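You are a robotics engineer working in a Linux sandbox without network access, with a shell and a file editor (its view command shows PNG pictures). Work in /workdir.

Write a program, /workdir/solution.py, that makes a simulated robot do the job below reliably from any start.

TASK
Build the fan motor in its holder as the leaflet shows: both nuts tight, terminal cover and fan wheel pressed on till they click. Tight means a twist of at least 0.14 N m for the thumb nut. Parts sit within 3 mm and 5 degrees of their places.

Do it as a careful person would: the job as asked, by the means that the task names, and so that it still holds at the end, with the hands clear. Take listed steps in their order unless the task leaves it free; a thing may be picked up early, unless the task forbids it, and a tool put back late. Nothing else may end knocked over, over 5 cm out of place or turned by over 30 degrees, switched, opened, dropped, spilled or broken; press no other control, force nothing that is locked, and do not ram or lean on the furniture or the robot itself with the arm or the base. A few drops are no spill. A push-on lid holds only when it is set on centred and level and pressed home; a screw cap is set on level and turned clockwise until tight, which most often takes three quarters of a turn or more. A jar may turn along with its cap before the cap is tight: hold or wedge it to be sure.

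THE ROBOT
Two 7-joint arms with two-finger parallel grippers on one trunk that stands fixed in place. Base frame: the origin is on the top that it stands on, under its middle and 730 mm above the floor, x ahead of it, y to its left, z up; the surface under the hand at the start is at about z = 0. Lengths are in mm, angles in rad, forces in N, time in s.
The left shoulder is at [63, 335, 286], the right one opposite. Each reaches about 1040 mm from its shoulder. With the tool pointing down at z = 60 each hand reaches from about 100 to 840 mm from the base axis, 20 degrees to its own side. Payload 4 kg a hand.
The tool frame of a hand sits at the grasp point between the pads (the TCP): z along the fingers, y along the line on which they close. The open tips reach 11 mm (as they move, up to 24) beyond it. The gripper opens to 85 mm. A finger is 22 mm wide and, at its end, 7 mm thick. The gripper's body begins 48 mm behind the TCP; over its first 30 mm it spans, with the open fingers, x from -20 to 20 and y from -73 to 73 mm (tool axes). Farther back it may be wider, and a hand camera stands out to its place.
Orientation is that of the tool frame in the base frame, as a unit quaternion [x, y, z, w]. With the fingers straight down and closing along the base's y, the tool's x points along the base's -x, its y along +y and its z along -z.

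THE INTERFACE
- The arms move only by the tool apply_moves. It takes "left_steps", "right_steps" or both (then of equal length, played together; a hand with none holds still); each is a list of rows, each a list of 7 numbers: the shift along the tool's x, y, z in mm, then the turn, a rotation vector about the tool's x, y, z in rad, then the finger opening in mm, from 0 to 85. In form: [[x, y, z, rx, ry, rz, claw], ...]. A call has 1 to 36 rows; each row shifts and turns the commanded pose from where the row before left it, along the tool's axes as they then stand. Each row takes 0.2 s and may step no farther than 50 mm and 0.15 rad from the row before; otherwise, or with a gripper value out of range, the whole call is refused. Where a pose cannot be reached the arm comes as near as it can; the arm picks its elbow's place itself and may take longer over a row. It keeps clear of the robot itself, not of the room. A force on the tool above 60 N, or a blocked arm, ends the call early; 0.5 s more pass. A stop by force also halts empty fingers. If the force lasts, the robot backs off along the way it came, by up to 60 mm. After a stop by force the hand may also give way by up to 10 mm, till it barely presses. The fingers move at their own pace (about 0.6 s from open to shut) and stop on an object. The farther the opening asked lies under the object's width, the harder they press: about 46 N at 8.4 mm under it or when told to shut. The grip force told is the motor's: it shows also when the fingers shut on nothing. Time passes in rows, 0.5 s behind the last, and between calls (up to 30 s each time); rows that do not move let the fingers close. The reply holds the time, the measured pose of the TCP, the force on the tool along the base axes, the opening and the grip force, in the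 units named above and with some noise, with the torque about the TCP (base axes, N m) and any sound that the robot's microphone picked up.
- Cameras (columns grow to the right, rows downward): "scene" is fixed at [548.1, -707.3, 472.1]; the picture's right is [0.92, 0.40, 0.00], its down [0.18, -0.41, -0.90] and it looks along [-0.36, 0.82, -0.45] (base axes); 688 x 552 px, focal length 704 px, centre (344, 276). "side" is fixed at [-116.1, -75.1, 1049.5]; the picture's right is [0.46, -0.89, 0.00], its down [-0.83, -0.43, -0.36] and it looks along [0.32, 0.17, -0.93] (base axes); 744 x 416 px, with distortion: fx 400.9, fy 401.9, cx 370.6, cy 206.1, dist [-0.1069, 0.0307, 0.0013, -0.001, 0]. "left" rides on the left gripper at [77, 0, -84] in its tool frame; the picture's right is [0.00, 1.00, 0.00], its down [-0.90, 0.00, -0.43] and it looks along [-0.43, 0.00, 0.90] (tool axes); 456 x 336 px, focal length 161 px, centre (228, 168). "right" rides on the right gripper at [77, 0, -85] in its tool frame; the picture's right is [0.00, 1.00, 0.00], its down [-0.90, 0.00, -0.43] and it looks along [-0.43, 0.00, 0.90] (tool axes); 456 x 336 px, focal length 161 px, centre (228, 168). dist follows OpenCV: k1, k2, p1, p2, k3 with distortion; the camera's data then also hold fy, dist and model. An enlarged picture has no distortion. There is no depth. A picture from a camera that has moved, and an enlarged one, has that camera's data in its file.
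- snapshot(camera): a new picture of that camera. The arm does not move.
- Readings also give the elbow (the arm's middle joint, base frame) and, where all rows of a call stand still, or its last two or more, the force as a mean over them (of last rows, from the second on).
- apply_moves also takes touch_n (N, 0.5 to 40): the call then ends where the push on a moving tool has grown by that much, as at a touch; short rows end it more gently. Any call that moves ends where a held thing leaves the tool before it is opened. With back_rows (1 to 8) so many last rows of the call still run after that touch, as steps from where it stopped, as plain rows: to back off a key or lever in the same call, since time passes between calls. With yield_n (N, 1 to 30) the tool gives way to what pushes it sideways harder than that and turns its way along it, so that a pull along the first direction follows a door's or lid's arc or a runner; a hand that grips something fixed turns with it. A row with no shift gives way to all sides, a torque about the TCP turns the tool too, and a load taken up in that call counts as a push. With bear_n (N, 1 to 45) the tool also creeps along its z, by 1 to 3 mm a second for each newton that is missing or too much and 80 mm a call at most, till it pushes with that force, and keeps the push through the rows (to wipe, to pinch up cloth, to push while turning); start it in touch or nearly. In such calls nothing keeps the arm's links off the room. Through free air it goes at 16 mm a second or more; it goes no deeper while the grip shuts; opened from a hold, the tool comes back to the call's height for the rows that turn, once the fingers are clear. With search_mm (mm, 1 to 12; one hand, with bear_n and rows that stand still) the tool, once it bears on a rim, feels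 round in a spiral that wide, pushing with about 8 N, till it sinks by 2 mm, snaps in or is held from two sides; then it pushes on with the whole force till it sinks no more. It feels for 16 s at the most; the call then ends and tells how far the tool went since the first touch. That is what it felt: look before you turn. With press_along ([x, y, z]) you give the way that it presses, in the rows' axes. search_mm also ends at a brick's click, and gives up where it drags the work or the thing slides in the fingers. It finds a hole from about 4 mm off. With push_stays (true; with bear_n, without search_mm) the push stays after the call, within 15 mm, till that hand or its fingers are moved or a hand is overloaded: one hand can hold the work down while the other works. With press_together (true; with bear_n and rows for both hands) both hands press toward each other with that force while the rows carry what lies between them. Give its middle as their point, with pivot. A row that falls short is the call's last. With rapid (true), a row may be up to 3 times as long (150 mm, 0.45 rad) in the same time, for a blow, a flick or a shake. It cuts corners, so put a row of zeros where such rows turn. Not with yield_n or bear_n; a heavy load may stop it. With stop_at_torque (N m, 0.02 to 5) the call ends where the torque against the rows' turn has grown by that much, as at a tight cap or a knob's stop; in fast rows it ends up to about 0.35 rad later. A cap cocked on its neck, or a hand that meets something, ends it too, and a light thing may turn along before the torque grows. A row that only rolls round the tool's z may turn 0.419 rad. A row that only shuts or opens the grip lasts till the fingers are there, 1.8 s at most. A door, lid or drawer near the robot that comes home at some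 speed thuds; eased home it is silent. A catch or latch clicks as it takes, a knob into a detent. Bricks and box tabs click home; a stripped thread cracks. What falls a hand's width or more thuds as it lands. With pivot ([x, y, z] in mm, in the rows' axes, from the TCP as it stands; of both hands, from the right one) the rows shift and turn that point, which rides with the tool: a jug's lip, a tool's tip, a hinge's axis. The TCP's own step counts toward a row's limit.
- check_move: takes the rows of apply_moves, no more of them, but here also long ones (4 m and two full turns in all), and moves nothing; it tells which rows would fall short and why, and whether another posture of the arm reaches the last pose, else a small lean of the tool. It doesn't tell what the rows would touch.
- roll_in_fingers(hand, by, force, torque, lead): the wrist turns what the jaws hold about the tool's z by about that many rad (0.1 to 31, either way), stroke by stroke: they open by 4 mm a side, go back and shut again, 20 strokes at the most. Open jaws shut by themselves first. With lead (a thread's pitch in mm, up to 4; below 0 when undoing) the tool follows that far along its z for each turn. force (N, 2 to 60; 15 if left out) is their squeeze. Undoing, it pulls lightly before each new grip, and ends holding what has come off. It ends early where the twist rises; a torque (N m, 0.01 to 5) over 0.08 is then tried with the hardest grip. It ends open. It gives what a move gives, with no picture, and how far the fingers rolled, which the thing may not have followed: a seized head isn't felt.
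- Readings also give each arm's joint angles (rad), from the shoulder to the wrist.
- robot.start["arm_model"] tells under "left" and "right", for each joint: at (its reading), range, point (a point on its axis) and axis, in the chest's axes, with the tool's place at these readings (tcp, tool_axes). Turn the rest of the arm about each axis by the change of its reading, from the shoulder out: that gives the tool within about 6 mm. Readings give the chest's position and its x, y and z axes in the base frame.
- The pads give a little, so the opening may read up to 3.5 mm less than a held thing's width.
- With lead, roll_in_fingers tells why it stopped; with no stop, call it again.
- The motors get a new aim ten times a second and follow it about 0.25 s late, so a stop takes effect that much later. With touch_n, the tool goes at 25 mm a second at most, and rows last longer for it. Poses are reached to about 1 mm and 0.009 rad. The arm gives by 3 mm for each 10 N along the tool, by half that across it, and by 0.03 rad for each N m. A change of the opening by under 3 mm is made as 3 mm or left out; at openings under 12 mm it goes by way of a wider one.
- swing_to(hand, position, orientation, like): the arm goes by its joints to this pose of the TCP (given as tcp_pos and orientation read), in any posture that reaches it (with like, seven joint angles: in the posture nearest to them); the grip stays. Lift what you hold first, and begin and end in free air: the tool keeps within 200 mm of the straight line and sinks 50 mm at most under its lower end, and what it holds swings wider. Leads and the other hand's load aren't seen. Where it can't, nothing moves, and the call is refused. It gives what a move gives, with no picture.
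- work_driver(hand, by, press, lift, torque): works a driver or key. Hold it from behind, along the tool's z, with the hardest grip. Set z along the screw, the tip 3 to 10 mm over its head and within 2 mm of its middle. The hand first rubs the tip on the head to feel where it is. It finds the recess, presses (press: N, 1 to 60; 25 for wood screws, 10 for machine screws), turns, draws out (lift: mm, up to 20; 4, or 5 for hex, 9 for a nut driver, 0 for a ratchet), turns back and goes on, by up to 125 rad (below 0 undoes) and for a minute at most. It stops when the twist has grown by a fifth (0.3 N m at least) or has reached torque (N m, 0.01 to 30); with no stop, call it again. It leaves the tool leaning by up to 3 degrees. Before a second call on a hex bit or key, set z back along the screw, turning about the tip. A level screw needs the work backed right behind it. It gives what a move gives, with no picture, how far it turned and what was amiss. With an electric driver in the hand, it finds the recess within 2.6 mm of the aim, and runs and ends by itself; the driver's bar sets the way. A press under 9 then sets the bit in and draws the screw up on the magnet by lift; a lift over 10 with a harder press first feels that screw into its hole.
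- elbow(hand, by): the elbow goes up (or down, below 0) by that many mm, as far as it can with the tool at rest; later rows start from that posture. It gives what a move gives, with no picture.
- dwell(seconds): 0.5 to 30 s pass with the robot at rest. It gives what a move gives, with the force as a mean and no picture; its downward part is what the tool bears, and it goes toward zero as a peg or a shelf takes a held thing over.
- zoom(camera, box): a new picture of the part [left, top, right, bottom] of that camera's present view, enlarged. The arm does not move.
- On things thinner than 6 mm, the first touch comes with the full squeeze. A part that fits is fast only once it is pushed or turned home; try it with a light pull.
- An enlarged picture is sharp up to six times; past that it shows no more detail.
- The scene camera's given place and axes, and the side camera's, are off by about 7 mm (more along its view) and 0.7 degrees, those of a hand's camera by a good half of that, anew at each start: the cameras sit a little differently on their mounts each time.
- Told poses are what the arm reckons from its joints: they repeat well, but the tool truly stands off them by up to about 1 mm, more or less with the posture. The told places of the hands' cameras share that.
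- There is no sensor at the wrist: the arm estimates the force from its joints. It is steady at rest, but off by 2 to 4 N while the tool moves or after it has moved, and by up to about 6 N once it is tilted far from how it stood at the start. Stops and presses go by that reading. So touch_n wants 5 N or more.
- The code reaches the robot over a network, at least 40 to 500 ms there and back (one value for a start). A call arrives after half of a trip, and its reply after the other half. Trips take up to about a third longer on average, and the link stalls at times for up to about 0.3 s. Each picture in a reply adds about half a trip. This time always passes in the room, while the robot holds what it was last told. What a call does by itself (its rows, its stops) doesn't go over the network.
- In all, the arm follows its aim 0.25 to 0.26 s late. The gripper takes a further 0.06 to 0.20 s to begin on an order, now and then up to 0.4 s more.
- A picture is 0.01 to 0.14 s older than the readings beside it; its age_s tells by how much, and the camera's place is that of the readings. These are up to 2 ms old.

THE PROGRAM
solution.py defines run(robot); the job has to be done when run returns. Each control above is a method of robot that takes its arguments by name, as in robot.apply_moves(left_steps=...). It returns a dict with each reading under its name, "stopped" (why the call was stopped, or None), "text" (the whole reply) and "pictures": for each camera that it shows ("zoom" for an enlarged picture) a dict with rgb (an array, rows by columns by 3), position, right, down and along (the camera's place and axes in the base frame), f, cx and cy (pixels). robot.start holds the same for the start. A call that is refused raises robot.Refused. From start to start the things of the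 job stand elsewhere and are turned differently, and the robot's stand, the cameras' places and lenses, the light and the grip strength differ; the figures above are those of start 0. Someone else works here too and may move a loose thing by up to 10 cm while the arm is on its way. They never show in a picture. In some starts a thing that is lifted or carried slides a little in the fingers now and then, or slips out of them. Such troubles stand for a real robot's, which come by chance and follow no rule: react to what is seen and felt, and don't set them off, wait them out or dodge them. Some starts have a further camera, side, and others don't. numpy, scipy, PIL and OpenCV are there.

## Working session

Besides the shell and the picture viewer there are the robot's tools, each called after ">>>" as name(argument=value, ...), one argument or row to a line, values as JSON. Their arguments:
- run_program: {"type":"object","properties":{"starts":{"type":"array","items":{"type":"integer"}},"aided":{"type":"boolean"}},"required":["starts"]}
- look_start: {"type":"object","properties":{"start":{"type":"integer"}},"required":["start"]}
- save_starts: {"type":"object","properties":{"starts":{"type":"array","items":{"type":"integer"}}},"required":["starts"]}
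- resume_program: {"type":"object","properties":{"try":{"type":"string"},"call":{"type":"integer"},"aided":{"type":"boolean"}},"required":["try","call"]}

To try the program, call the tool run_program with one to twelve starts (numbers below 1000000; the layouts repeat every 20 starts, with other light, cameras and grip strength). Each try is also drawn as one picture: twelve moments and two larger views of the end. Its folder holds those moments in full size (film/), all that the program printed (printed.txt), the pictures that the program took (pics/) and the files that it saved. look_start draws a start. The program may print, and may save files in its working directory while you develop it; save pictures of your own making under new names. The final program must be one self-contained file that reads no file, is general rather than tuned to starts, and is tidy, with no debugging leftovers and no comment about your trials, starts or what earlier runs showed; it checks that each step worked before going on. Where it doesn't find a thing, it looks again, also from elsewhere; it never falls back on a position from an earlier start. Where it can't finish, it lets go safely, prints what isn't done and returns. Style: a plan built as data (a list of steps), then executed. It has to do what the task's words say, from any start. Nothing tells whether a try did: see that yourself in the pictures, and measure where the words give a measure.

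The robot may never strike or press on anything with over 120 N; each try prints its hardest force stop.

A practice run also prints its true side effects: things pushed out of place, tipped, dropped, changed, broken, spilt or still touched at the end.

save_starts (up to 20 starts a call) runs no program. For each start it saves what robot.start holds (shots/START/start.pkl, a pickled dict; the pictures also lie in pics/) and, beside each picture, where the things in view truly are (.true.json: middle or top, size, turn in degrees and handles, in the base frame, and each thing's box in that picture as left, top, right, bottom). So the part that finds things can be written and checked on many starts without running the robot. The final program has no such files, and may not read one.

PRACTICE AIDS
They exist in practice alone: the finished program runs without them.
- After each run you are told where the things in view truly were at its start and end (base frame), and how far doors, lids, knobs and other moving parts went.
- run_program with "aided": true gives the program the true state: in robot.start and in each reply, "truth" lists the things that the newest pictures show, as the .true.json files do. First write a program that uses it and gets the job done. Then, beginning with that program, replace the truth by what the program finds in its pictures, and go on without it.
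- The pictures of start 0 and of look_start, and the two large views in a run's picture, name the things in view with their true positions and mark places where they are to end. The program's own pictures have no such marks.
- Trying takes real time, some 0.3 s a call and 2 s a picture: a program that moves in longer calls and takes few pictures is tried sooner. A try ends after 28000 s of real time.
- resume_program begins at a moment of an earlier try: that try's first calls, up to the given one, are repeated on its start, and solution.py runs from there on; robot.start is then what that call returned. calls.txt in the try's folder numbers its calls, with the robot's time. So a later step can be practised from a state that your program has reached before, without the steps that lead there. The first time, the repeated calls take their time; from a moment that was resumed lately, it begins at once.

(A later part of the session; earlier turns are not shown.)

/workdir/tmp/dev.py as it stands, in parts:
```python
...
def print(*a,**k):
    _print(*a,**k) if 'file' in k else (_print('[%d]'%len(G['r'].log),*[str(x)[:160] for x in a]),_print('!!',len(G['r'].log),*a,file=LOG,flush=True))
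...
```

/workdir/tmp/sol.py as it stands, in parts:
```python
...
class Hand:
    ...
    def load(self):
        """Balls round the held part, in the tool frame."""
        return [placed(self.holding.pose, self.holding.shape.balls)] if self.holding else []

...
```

```bash
cd /workdir && md5sum solution.py tmp/final_v1.py && wc -l solution.py && ls runs | tail -12 && ls runs/030_start2010 runs/030_start2014 && ls runs/030_start2010/pics | wc -l && cat runs/030_start2010/printed.txt | tail -40 && echo ------- && cat runs/030_start2014/printed.txt | tail -40
```

```text
8ad3572699a07cb3e3187ca19ee8a5ed  solution.py
8ad3572699a07cb3e3187ca19ee8a5ed  tmp/final_v1.py
1919 solution.py
029_start1015
029_start1016
029_start1018
029_start1019
030_start2002
030_start2004
030_start2006
030_start2008
030_start2010
030_start2012
030_start2014
030_start2017
runs/030_start2010:
calls.txt
film
film.png
pics
printed.txt
solution.py

runs/030_start2014:
calls.txt
film
film.png
pics
printed.txt
solution.py
334
slide on bush: the fingers missed the bush
screw tight nut: the nut is not tight yet
-------
slide on bush: the fingers missed the bush
slide on rotor: stopped in row 3 (right hand): the held thing left the tool; the commanded pose is now the measured one
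screw tight nut: the nut is not tight yet
```

```bash
cd /workdir && cat > tmp/pick_last.py <<'EOF'
import glob, json, sys, numpy as np, cv2
tiles=[]
for n in (2010,2014):
    rows=[]
    for p in sorted(glob.glob(f'runs/030_start{n}/pics/*_zoom.png')):
        j=json.load(open(p[:-4]+'.json'))
        pos=np.array(j.get('position'))
        if np.hypot(pos[0]-339,pos[1]-10)>130 or pos[2]>320: continue
        im=cv2.imread(p); hsv=cv2.cvtColor(im,cv2.COLOR_BGR2HSV)
        h,s,v=[hsv[...,i].astype(int) for i in range(3)]
        blue=((h>95)&(h<125)&(s>100)&(v>50)).sum()
        orange=((h>4)&(h<17)&(s>140)&(v>90)).sum()
        gold=((h>=17)&(h<32)&(s>90)&(v>90)).sum()
        rows.append((p,pos.round(0).tolist(),im.shape,blue,orange,gold))
    for r in rows: print(r)
EOF
python tmp/pick_last.py
```

```text
('runs/030_start2010/pics/043_zoom.png', [335.0, 12.0, 235.0], (336, 456, 3), np.int64(0), np.int64(0), np.int64(3))
('runs/030_start2010/pics/046_zoom.png', [334.0, -66.0, 249.0], (336, 456, 3), np.int64(0), np.int64(0), np.int64(0))
('runs/030_start2010/pics/050_zoom.png', [334.0, 10.0, 234.0], (336, 456, 3), np.int64(0), np.int64(0), np.int64(0))
('runs/030_start2010/pics/053_zoom.png', [334.0, 88.0, 249.0], (336, 456, 3), np.int64(0), np.int64(0), np.int64(0))
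('runs/030_start2010/pics/057_zoom.png', [411.0, 11.0, 249.0], (336, 456, 3), np.int64(63), np.int64(0), np.int64(0))
('runs/030_start2010/pics/063_zoom.png', [339.0, 10.0, 235.0], (336, 456, 3), np.int64(0), np.int64(0), np.int64(47))
('runs/030_start2010/pics/066_zoom.png', [339.0, -66.0, 250.0], (336, 456, 3), np.int64(0), np.int64(0), np.int64(0))
('runs/030_start2010/pics/070_zoom.png', [338.0, 10.0, 235.0], (336, 456, 3), np.int64(0), np.int64(0), np.int64(0))
('runs/030_start2010/pics/073_zoom.png', [338.0, 87.0, 250.0], (336, 456, 3), np.int64(0), np.int64(0), np.int64(0))
('runs/030_start2010/pics/077_zoom.png', [415.0, 10.0, 250.0], (336, 456, 3), np.int64(0), np.int64(0), np.int64(0))
('runs/030_start2010/pics/155_zoom.png', [369.0, 131.0, 206.0], (336, 456, 3), np.int64(0), np.int64(0), np.int64(0))
('runs/030_start2010/pics/179_zoom.png', [339.0, -39.0, 217.0], (336, 456, 3), np.int64(0), np.int64(0), np.int64(0))
('runs/030_start2010/pics/180_zoom.png', [339.0, -39.0, 217.0], (336, 456, 3), np.int64(0), np.int64(0), np.int64(334))
('runs/030_start2010/pics/188_zoom.png', [339.0, -38.0, 222.0], (336, 456, 3), np.int64(0), np.int64(0), np.int64(341))
('runs/030_start2010/pics/189_zoom.png', [339.0, -38.0, 222.0], (336, 456, 3), np.int64(0), np.int64(0), np.int64(0))
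('runs/030_start2010/pics/203_zoom.png', [338.0, -110.0, 203.0], (336, 456, 3), np.int64(0), np.int64(0), np.int64(0))
('runs/030_start2010/pics/204_zoom.png', [338.0, -110.0, 203.0], (336, 456, 3), np.int64(0), np.int64(0), np.int64(296))
('runs/030_start2010/pics/212_zoom.png', [338.0, -110.0, 205.0], (336, 456, 3), np.int64(0), np.int64(0), np.int64(302))
('runs/030_start2010/pics/213_zoom.png', [338.0, -110.0, 205.0], (336, 456, 3), np.int64(0), np.int64(0), np.int64(0))
('runs/030_start2010/pics/226_zoom.png', [338.0, -66.0, 215.0], (336, 456, 3), np.int64(0), np.int64(0), np.int64(1752))
('runs/030_start2010/pics/227_zoom.png', [338.0, -66.0, 215.0], (336, 456, 3), np.int64(0), np.int64(0), np.int64(1150))
('runs/030_start2010/pics/237_zoom.png', [339.0, -68.0, 221.0], (336, 456, 3), np.int64(0), np.int64(0), np.int64(582))
('runs/030_start2010/pics/238_zoom.png', [339.0, -68.0, 221.0], (336, 456, 3), np.int64(0), np.int64(0), np.int64(1417))
('runs/030_start2010/pics/253_zoom.png', [426.0, 11.0, 207.0], (336, 456, 3), np.int64(365), np.int64(47), np.int64(279))
('runs/030_start2010/pics/254_zoom.png', [426.0, 11.0, 207.0], (336, 456, 3), np.int64(475), np.int64(20), np.int64(321))
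('runs/030_start2010/pics/261_zoom.png', [426.0, 11.0, 221.0], (336, 456, 3), np.int64(451), np.int64(9), np.int64(467))
('runs/030_start2010/pics/262_zoom.png', [426.0, 11.0, 221.0], (336, 456, 3), np.int64(0), np.int64(21), np.int64(697))
('runs/030_start2010/pics/278_zoom.png', [338.0, 85.0, 244.0], (336, 456, 3), np.int64(90), np.int64(20), np.int64(1547))
('runs/030_start2010/pics/279_zoom.png', [338.0, 85.0, 244.0], (336, 456, 3), np.int64(106), np.int64(14), np.int64(668))
('runs/030_start2010/pics/287_zoom.png', [336.0, 84.0, 229.0], (336, 456, 3), np.int64(294), np.int64(2), np.int64(54))
('runs/030_start2010/pics/288_zoom.png', [336.0, 84.0, 229.0], (336, 456, 3), np.int64(88), np.int64(6), np.int64(190))
('runs/030_start2010/pics/292_zoom.png', [339.0, -27.0, 198.0], (336, 456, 3), np.int64(2301), np.int64(19), np.int64(0))
('runs/030_start2010/pics/296_zoom.png', [340.0, -27.0, 113.0], (336, 456, 3), np.int64(181), np.int64(0), np.int64(0))
('runs/030_start2010/pics/303_zoom.png', [338.0, 113.0, 225.0], (336, 456, 3), np.int64(945), np.int64(0), np.int64(0))
('runs/030_start2010/pics/304_zoom.png', [338.0, 113.0, 225.0], (336, 456, 3), np.int64(0), np.int64(88), np.int64(57))
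('runs/030_start2010/pics/310_zoom.png', [339.0, 112.0, 229.0], (336, 456, 3), np.int64(642), np.int64(4), np.int64(47))
('runs/030_start2010/pics/311_zoom.png', [340.0, 112.0, 229.0], (336, 456, 3), np.int64(1089), np.int64(27), np.int64(106))
('runs/030_start2010/pics/326_zoom.png', [339.0, -96.0, 226.0], (336, 456, 3), np.int64(4390), np.int64(0), np.int64(8))
('runs/030_start2010/pics/327_zoom.png', [339.0, -96.0, 226.0], (336, 456, 3), np.int64(911), np.int64(2), np.int64(63))
('runs/030_start2010/pics/334_zoom.png', [338.0, -96.0, 230.0], (336, 456, 3), np.int64(1279), np.int64(6), np.int64(62))
('runs/030_start2010/pics/335_zoom.png', [338.0, -96.0, 230.0], (336, 456, 3), np.int64(1961), np.int64(6), np.int64(108))
('runs/030_start2010/pics/350_zoom.png', [339.0, 85.0, 222.0], (336, 456, 3), np.int64(31), np.int64(7), np.int64(5))
('runs/030_start2010/pics/351_zoom.png', [339.0, 85.0, 222.0], (336, 456, 3), np.int64(741), np.int64(3), np.int64(50))
('runs/030_start2010/pics/357_zoom.png', [339.0, 84.0, 228.0], (336, 456, 3), np.int64(969), np.int64(352), np.int64(47))
('runs/030_start2010/pics/358_zoom.png', [339.0, 84.0, 228.0], (336, 456, 3), np.int64(1583), np.int64(634), np.int64(120))
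('runs/030_start2010/pics/374_zoom.png', [339.0, -68.0, 224.0], (336, 456, 3), np.int64(806), np.int64(44), np.int64(11749))
('runs/030_start2010/pics/375_zoom.png', [339.0, -68.0, 224.0], (336, 456, 3), np.int64(732), np.int64(2), np.int64(4789))
('runs/030_start2010/pics/381_zoom.png', [339.0, -67.0, 230.0], (336, 456, 3), np.int64(0), np.int64(9), np.int64(9021))
('runs/030_start2010/pics/382_zoom.png', [339.0, -67.0, 230.0], (336, 456, 3), np.int64(0), np.int64(18), np.int64(15102))
('runs/030_start2010/pics/396_zoom.png', [339.0, -40.0, 233.0], (336, 456, 3), np.int64(0), np.int64(0), np.int64(20618))
('runs/030_start2010/pics/397_zoom.png', [339.0, -40.0, 233.0], (336, 456, 3), np.int64(0), np.int64(0), np.int64(8742))
('runs/030_start2010/pics/403_zoom.png', [340.0, -39.0, 236.0], (336, 456, 3), np.int64(0), np.int64(0), np.int64(10181))
('runs/030_start2010/pics/404_zoom.png', [340.0, -39.0, 236.0], (336, 456, 3), np.int64(0), np.int64(1), np.int64(10853))
('runs/030_start2010/pics/408_zoom.png', [340.0, -39.0, 235.0], (336, 456, 3), np.int64(0), np.int64(0), np.int64(9829))
('runs/030_start2010/pics/409_zoom.png', [340.0, -39.0, 235.0], (336, 456, 3), np.int64(0), np.int64(0), np.int64(12187))
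('runs/030_start2010/pics/449_zoom.png', [367.0, -34.0, 235.0], (336, 456, 3), np.int64(0), np.int64(18), np.int64(4290))
('runs/030_start2010/pics/450_zoom.png', [367.0, -34.0, 235.0], (336, 456, 3), np.int64(0), np.int64(12), np.int64(7548))
('runs/030_start2010/pics/465_zoom.png', [338.0, 57.0, 233.0], (336, 456, 3), np.int64(0), np.int64(64), np.int64(22300))
('runs/030_start2010/pics/466_zoom.png', [338.0, 57.0, 233.0], (336, 456, 3), np.int64(0), np.int64(8), np.int64(10897))
('runs/030_start2010/pics/472_zoom.png', [337.0, 57.0, 234.0], (336, 456, 3), np.int64(0), np.int64(0), np.int64(9736))
('runs/030_start2010/pics/473_zoom.png', [337.0, 57.0, 234.0], (336, 456, 3), np.int64(0), np.int64(13), np.int64(10358))
('runs/030_start2010/pics/477_zoom.png', [337.0, 57.0, 235.0], (336, 456, 3), np.int64(0), np.int64(0), np.int64(9696))
('runs/030_start2010/pics/478_zoom.png', [337.0, 57.0, 235.0], (336, 456, 3), np.int64(0), np.int64(1), np.int64(11207))
('runs/030_start2010/pics/510_zoom.png', [367.0, 52.0, 234.0], (336, 456, 3), np.int64(0), np.int64(12), np.int64(5166))
('runs/030_start2010/pics/511_zoom.png', [367.0, 52.0, 235.0], (336, 456, 3), np.int64(0), np.int64(36), np.int64(8806))
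('runs/030_start2010/pics/516_zoom.png', [339.0, 58.0, 235.0], (336, 456, 3), np.int64(0), np.int64(0), np.int64(9627))
('runs/030_start2010/pics/517_zoom.png', [339.0, 59.0, 235.0], (336, 456, 3), np.int64(0), np.int64(21), np.int64(10927))
('runs/030_start2010/pics/531_zoom.png', [324.0, 58.0, 235.0], (336, 456, 3), np.int64(0), np.int64(15), np.int64(7444))
('runs/030_start2010/pics/532_zoom.png', [324.0, 58.0, 235.0], (336, 456, 3), np.int64(0), np.int64(25), np.int64(10704))
('runs/030_start2010/pics/536_zoom.png', [264.0, -47.0, 197.0], (336, 456, 3), np.int64(0), np.int64(77), np.int64(0))
('runs/030_start2010/pics/540_zoom.png', [266.0, -47.0, 112.0], (336, 456, 3), np.int64(0), np.int64(40), np.int64(0))
('runs/030_start2010/pics/546_zoom.png', [383.0, 86.0, 226.0], (336, 456, 3), np.int64(0), np.int64(7), np.int64(9553))
('runs/030_start2010/pics/547_zoom.png', [383.0, 86.0, 226.0], (336, 456, 3), np.int64(2), np.int64(10), np.int64(9084))
('runs/030_start2010/pics/555_zoom.png', [384.0, 81.0, 231.0], (336, 456, 3), np.int64(0), np.int64(2), np.int64(8795))
('runs/030_start2010/pics/556_zoom.png', [384.0, 81.0, 231.0], (336, 456, 3), np.int64(0), np.int64(92), np.int64(14653))
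('runs/030_start2010/pics/560_zoom.png', [386.0, 84.0, 229.0], (336, 456, 3), np.int64(0), np.int64(13), np.int64(8135))
('runs/030_start2010/pics/579_zoom.png', [329.0, 84.0, 255.0], (336, 456, 3), np.int64(24), np.int64(3), np.int64(658))
('runs/030_start2010/pics/580_zoom.png', [329.0, 84.0, 255.0], (336, 456, 3), np.int64(0), np.int64(0), np.int64(1084))
('runs/030_start2010/pics/587_zoom.png', [328.0, 84.0, 264.0], (336, 456, 3), np.int64(0), np.int64(10), np.int64(591))
('runs/030_start2010/pics/588_zoom.png', [328.0, 84.0, 264.0], (336, 456, 3), np.int64(0), np.int64(14), np.int64(292))
('runs/030_start2010/pics/592_zoom.png', [339.0, 85.0, 264.0], (336, 456, 3), np.int64(0), np.int64(16), np.int64(1015))
('runs/030_start2010/pics/604_zoom.png', [339.0, 130.0, 278.0], (336, 456, 3), np.int64(75), np.int64(13), np.int64(971))
('runs/030_start2014/pics/043_zoom.png', [336.0, 14.0, 234.0], (336, 456, 3), np.int64(0), np.int64(0), np.int64(0))
('runs/030_start2014/pics/046_zoom.png', [335.0, -63.0, 249.0], (336, 456, 3), np.int64(0), np.int64(0), np.int64(0))
('runs/030_start2014/pics/050_zoom.png', [336.0, 14.0, 234.0], (336, 456, 3), np.int64(0), np.int64(0), np.int64(0))
('runs/030_start2014/pics/053_zoom.png', [335.0, 90.0, 249.0], (336, 456, 3), np.int64(0), np.int64(0), np.int64(0))
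('runs/030_start2014/pics/057_zoom.png', [412.0, 13.0, 249.0], (336, 456, 3), np.int64(0), np.int64(0), np.int64(0))
('runs/030_start2014/pics/063_zoom.png', [340.0, 10.0, 234.0], (336, 456, 3), np.int64(0), np.int64(0), np.int64(0))
('runs/030_start2014/pics/066_zoom.png', [340.0, -67.0, 250.0], (336, 456, 3), np.int64(0), np.int64(0), np.int64(0))
('runs/030_start2014/pics/070_zoom.png', [339.0, 10.0, 235.0], (336, 456, 3), np.int64(0), np.int64(0), np.int64(0))
('runs/030_start2014/pics/073_zoom.png', [339.0, 87.0, 250.0], (336, 456, 3), np.int64(0), np.int64(0), np.int64(0))
('runs/030_start2014/pics/077_zoom.png', [416.0, 10.0, 250.0], (336, 456, 3), np.int64(0), np.int64(0), np.int64(0))
('runs/030_start2014/pics/137_zoom.png', [298.0, -54.0, 206.0], (336, 456, 3), np.int64(0), np.int64(0), np.int64(4779))
('runs/030_start2014/pics/141_zoom.png', [357.0, 23.0, 205.0], (336, 456, 3), np.int64(0), np.int64(0), np.int64(1254))
('runs/030_start2014/pics/144_zoom.png', [322.0, 115.0, 206.0], (336, 456, 3), np.int64(0), np.int64(0), np.int64(5473))
('runs/030_start2014/pics/156_zoom.png', [213.0, 30.0, 205.0], (336, 456, 3), np.int64(0), np.int64(0), np.int64(0))
('runs/030_start2014/pics/159_zoom.png', [312.0, 23.0, 206.0], (336, 456, 3), np.int64(0), np.int64(0), np.int64(0))
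('runs/030_start2014/pics/162_zoom.png', [370.0, 102.0, 205.0], (336, 456, 3), np.int64(0), np.int64(0), np.int64(955))
('runs/030_start2014/pics/175_zoom.png', [331.0, 18.0, 198.0], (336, 456, 3), np.int64(0), np.int64(0), np.int64(0))
('runs/030_start2014/pics/179_zoom.png', [332.0, 18.0, 112.0], (336, 456, 3), np.int64(0), np.int64(0), np.int64(0))
('runs/030_start2014/pics/185_zoom.png', [340.0, 115.0, 216.0], (336, 456, 3), np.int64(0), np.int64(0), np.int64(0))
('runs/030_start2014/pics/186_zoom.png', [340.0, 115.0, 216.0], (336, 456, 3), np.int64(0), np.int64(0), np.int64(411))
('runs/030_start2014/pics/194_zoom.png', [341.0, 116.0, 221.0], (336, 456, 3), np.int64(0), np.int64(0), np.int64(596))
('runs/030_start2014/pics/195_zoom.png', [341.0, 116.0, 221.0], (336, 456, 3), np.int64(0), np.int64(0), np.int64(0))
('runs/030_start2014/pics/209_zoom.png', [341.0, 60.0, 216.0], (336, 456, 3), np.int64(0), np.int64(0), np.int64(475))
('runs/030_start2014/pics/210_zoom.png', [341.0, 60.0, 216.0], (336, 456, 3), np.int64(0), np.int64(0), np.int64(0))
('runs/030_start2014/pics/218_zoom.png', [341.0, 60.0, 221.0], (336, 456, 3), np.int64(0), np.int64(0), np.int64(0))
('runs/030_start2014/pics/219_zoom.png', [341.0, 60.0, 221.0], (336, 456, 3), np.int64(0), np.int64(0), np.int64(0))
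('runs/030_start2014/pics/234_zoom.png', [341.0, 87.0, 214.0], (336, 456, 3), np.int64(0), np.int64(0), np.int64(2575))
('runs/030_start2014/pics/235_zoom.png', [341.0, 87.0, 214.0], (336, 456, 3), np.int64(0), np.int64(0), np.int64(1541))
('runs/030_start2014/pics/245_zoom.png', [342.0, 87.0, 220.0], (336, 456, 3), np.int64(0), np.int64(0), np.int64(829))
('runs/030_start2014/pics/246_zoom.png', [342.0, 87.0, 220.0], (336, 456, 3), np.int64(0), np.int64(0), np.int64(1535))
('runs/030_start2014/pics/262_zoom.png', [426.0, 13.0, 206.0], (336, 456, 3), np.int64(365), np.int64(18), np.int64(1013))
('runs/030_start2014/pics/263_zoom.png', [426.0, 13.0, 206.0], (336, 456, 3), np.int64(0), np.int64(0), np.int64(340))
('runs/030_start2014/pics/271_zoom.png', [424.0, 12.0, 222.0], (336, 456, 3), np.int64(0), np.int64(0), np.int64(665))
('runs/030_start2014/pics/272_zoom.png', [424.0, 12.0, 222.0], (336, 456, 3), np.int64(0), np.int64(0), np.int64(706))
('runs/030_start2014/pics/331_zoom.png', [271.0, 83.0, 238.0], (336, 456, 3), np.int64(0), np.int64(0), np.int64(0))
('runs/030_start2014/pics/346_zoom.png', [268.0, 110.0, 226.0], (336, 456, 3), np.int64(0), np.int64(0), np.int64(0))
('runs/030_start2014/pics/350_zoom.png', [269.0, 110.0, 141.0], (336, 456, 3), np.int64(0), np.int64(0), np.int64(0))
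('runs/030_start2014/pics/357_zoom.png', [340.0, 87.0, 245.0], (336, 456, 3), np.int64(0), np.int64(18), np.int64(836))
('runs/030_start2014/pics/358_zoom.png', [340.0, 87.0, 245.0], (336, 456, 3), np.int64(0), np.int64(10), np.int64(816))
('runs/030_start2014/pics/364_zoom.png', [341.0, 88.0, 229.0], (336, 456, 3), np.int64(0), np.int64(20), np.int64(81))
('runs/030_start2014/pics/365_zoom.png', [341.0, 88.0, 229.0], (336, 456, 3), np.int64(0), np.int64(25), np.int64(216))
('runs/030_start2014/pics/380_zoom.png', [339.0, 116.0, 224.0], (336, 456, 3), np.int64(3148), np.int64(0), np.int64(0))
('runs/030_start2014/pics/381_zoom.png', [339.0, 116.0, 224.0], (336, 456, 3), np.int64(442), np.int64(2), np.int64(95))
('runs/030_start2014/pics/387_zoom.png', [339.0, 116.0, 230.0], (336, 456, 3), np.int64(852), np.int64(3), np.int64(375))
('runs/030_start2014/pics/388_zoom.png', [339.0, 116.0, 230.0], (336, 456, 3), np.int64(1377), np.int64(8), np.int64(98))
('runs/030_start2014/pics/396_zoom.png', [219.0, -38.0, 114.0], (336, 456, 3), np.int64(2712), np.int64(0), np.int64(0))
('runs/030_start2014/pics/402_zoom.png', [340.0, -94.0, 224.0], (336, 456, 3), np.int64(4923), np.int64(0), np.int64(0))
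('runs/030_start2014/pics/403_zoom.png', [340.0, -94.0, 224.0], (336, 456, 3), np.int64(1009), np.int64(3), np.int64(42))
('runs/030_start2014/pics/409_zoom.png', [340.0, -94.0, 230.0], (336, 456, 3), np.int64(1299), np.int64(3), np.int64(42))
('runs/030_start2014/pics/410_zoom.png', [340.0, -94.0, 230.0], (336, 456, 3), np.int64(2117), np.int64(11), np.int64(84))
('runs/030_start2014/pics/423_zoom.png', [340.0, -83.0, 206.0], (336, 456, 3), np.int64(1781), np.int64(1990), np.int64(1))
('runs/030_start2014/pics/424_zoom.png', [340.0, -83.0, 206.0], (336, 456, 3), np.int64(1297), np.int64(253), np.int64(52))
('runs/030_start2014/pics/431_zoom.png', [339.0, -83.0, 212.0], (336, 456, 3), np.int64(1322), np.int64(526), np.int64(47))
('runs/030_start2014/pics/432_zoom.png', [339.0, -83.0, 213.0], (336, 456, 3), np.int64(2258), np.int64(1065), np.int64(103))
('runs/030_start2014/pics/446_zoom.png', [340.0, 88.0, 222.0], (336, 456, 3), np.int64(654), np.int64(20), np.int64(19768))
('runs/030_start2014/pics/447_zoom.png', [340.0, 88.0, 222.0], (336, 456, 3), np.int64(593), np.int64(6), np.int64(13117))
('runs/030_start2014/pics/454_zoom.png', [340.0, 88.0, 229.0], (336, 456, 3), np.int64(0), np.int64(6), np.int64(9740))
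('runs/030_start2014/pics/455_zoom.png', [340.0, 89.0, 229.0], (336, 456, 3), np.int64(0), np.int64(44), np.int64(16093))
('runs/030_start2014/pics/459_zoom.png', [339.0, -56.0, 205.0], (336, 456, 3), np.int64(0), np.int64(0), np.int64(7220))
('runs/030_start2014/pics/463_zoom.png', [340.0, -56.0, 120.0], (336, 456, 3), np.int64(0), np.int64(0), np.int64(15978))
('runs/030_start2014/pics/469_zoom.png', [340.0, 116.0, 231.0], (336, 456, 3), np.int64(0), np.int64(1), np.int64(31109))
('runs/030_start2014/pics/470_zoom.png', [340.0, 116.0, 231.0], (336, 456, 3), np.int64(12), np.int64(9), np.int64(8202))
('runs/030_start2014/pics/476_zoom.png', [340.0, 116.0, 235.0], (336, 456, 3), np.int64(39), np.int64(11), np.int64(7398))
('runs/030_start2014/pics/477_zoom.png', [340.0, 116.0, 235.0], (336, 456, 3), np.int64(71), np.int64(11), np.int64(7779))
('runs/030_start2014/pics/481_zoom.png', [340.0, 117.0, 234.0], (336, 456, 3), np.int64(84), np.int64(13), np.int64(7479))
('runs/030_start2014/pics/482_zoom.png', [340.0, 117.0, 234.0], (336, 456, 3), np.int64(115), np.int64(27), np.int64(8815))
('runs/030_start2014/pics/526_zoom.png', [314.0, 112.0, 235.0], (336, 456, 3), np.int64(29), np.int64(15), np.int64(5371))
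('runs/030_start2014/pics/527_zoom.png', [314.0, 112.0, 235.0], (336, 456, 3), np.int64(6), np.int64(6), np.int64(7528))
('runs/030_start2014/pics/542_zoom.png', [342.0, -95.0, 233.0], (336, 456, 3), np.int64(0), np.int64(23), np.int64(30293))
('runs/030_start2014/pics/543_zoom.png', [342.0, -95.0, 233.0], (336, 456, 3), np.int64(161), np.int64(2), np.int64(5358))
('runs/030_start2014/pics/550_zoom.png', [339.0, -95.0, 236.0], (336, 456, 3), np.int64(165), np.int64(5), np.int64(6783))
('runs/030_start2014/pics/551_zoom.png', [339.0, -95.0, 236.0], (336, 456, 3), np.int64(172), np.int64(7), np.int64(7286))
('runs/030_start2014/pics/555_zoom.png', [340.0, -94.0, 234.0], (336, 456, 3), np.int64(156), np.int64(2), np.int64(5737))
('runs/030_start2014/pics/556_zoom.png', [340.0, -94.0, 234.0], (336, 456, 3), np.int64(198), np.int64(5), np.int64(8288))
('runs/030_start2014/pics/586_zoom.png', [308.0, -88.0, 236.0], (336, 456, 3), np.int64(110), np.int64(0), np.int64(4431))
('runs/030_start2014/pics/587_zoom.png', [308.0, -88.0, 236.0], (336, 456, 3), np.int64(160), np.int64(0), np.int64(5486))
('runs/030_start2014/pics/592_zoom.png', [338.0, -94.0, 235.0], (336, 456, 3), np.int64(167), np.int64(4), np.int64(6913))
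('runs/030_start2014/pics/593_zoom.png', [338.0, -94.0, 235.0], (336, 456, 3), np.int64(188), np.int64(10), np.int64(8501))
('runs/030_start2014/pics/606_zoom.png', [359.0, -91.0, 236.0], (336, 456, 3), np.int64(97), np.int64(2), np.int64(4640))
('runs/030_start2014/pics/607_zoom.png', [359.0, -91.0, 236.0], (336, 456, 3), np.int64(152), np.int64(8), np.int64(8226))
('runs/030_start2014/pics/623_zoom.png', [388.0, -81.0, 210.0], (336, 456, 3), np.int64(0), np.int64(2497), np.int64(5281))
('runs/030_start2014/pics/624_zoom.png', [388.0, -81.0, 210.0], (336, 456, 3), np.int64(172), np.int64(752), np.int64(8414))
('runs/030_start2014/pics/631_zoom.png', [389.0, -84.0, 210.0], (336, 456, 3), np.int64(171), np.int64(30), np.int64(6843))
('runs/030_start2014/pics/632_zoom.png', [389.0, -84.0, 210.0], (336, 456, 3), np.int64(336), np.int64(38), np.int64(13703))
('runs/030_start2014/pics/645_zoom.png', [373.0, -58.0, 256.0], (336, 456, 3), np.int64(0), np.int64(1), np.int64(250))
('runs/030_start2014/pics/646_zoom.png', [373.0, -58.0, 256.0], (336, 456, 3), np.int64(0), np.int64(1), np.int64(45))
('runs/030_start2014/pics/652_zoom.png', [374.0, -58.0, 264.0], (336, 456, 3), np.int64(0), np.int64(0), np.int64(43))
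('runs/030_start2014/pics/653_zoom.png', [374.0, -58.0, 266.0], (336, 456, 3), np.int64(0), np.int64(0), np.int64(54))
('runs/030_start2014/pics/657_zoom.png', [341.0, 88.0, 264.0], (336, 456, 3), np.int64(0), np.int64(36), np.int64(1060))
('runs/030_start2014/pics/668_zoom.png', [339.0, 133.0, 278.0], (336, 456, 3), np.int64(69), np.int64(46), np.int64(1006))
```

```bash
cd /workdir && python - <<'EOF'
import cv2, numpy as np
sets={2010:['357','358','375'],2014:['431','432','447']}
rows=[]
for n,ids in sets.items():
    r=[]
    for i in ids:
        im=cv2.imread(f'runs/030_start{n}/pics/{i}_zoom.png')
        im=cv2.resize(im,None,fx=1.35,fy=1.35,interpolation=cv2.INTER_CUBIC)
        cv2.putText(im,f'{n} #{i}',(8,24),cv2.FONT_HERSHEY_SIMPLEX,0.7,(0,0,255),2)
        r.append(im)
    rows.append(np.hstack(r))
cv2.imwrite('tmp/m.png',np.vstack(rows))
EOF
```

```text
(no output)
```

View /workdir/tmp/m.png

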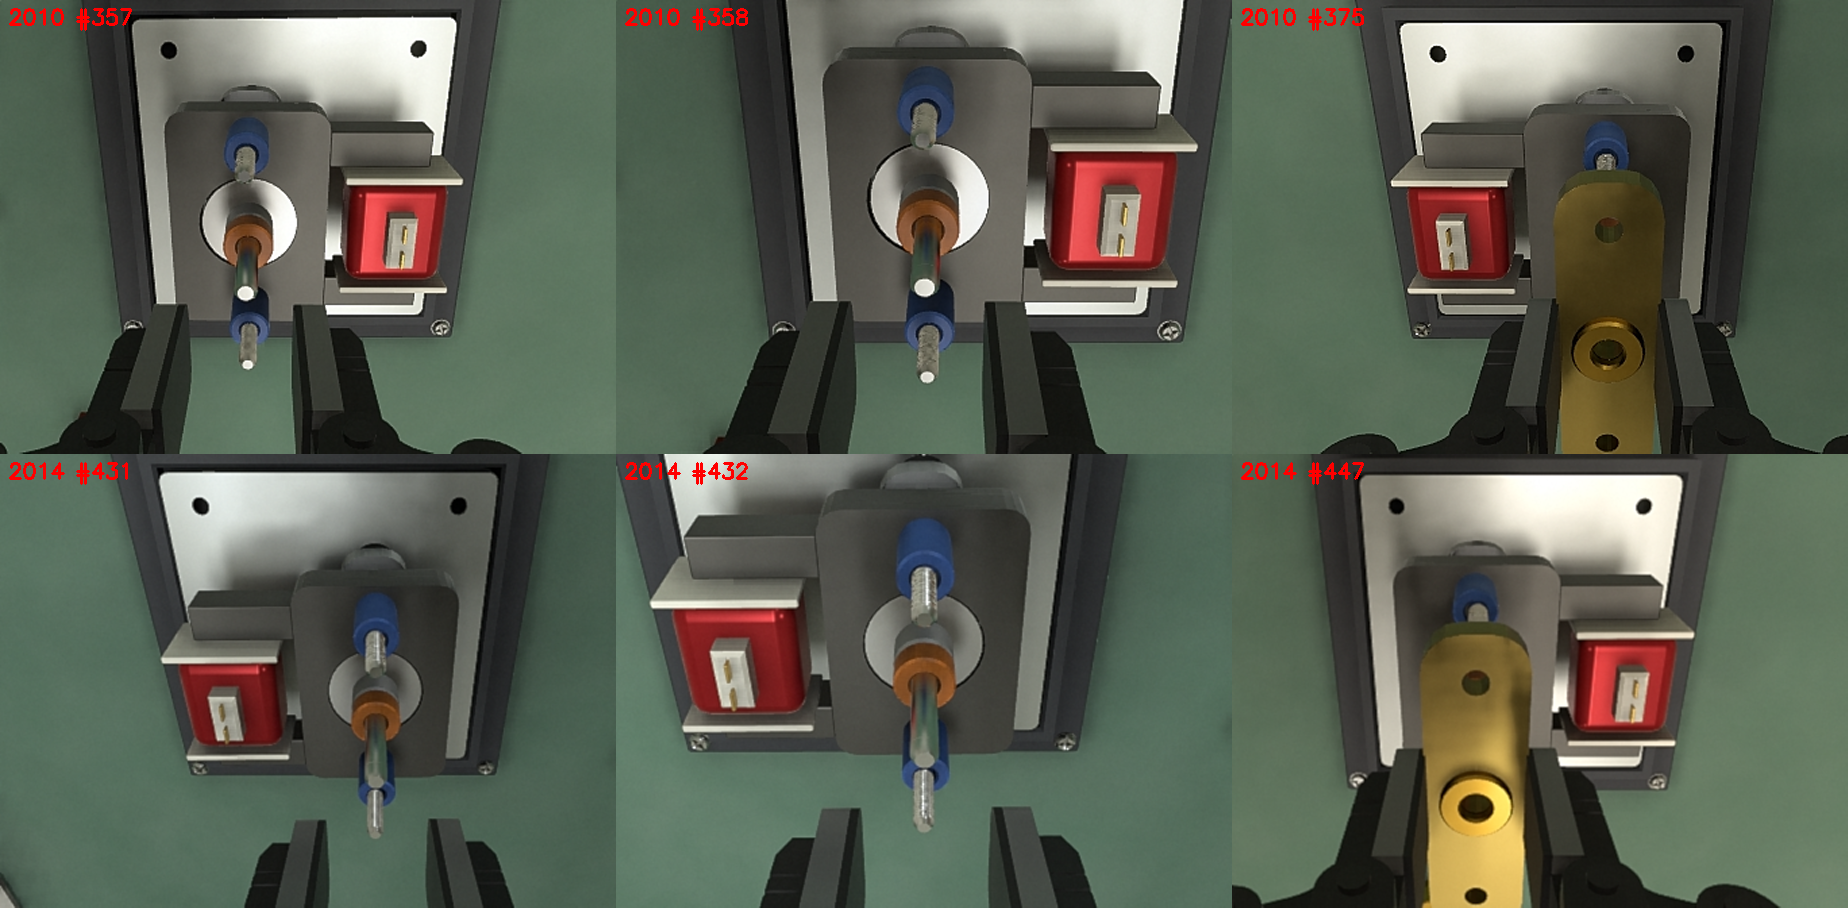

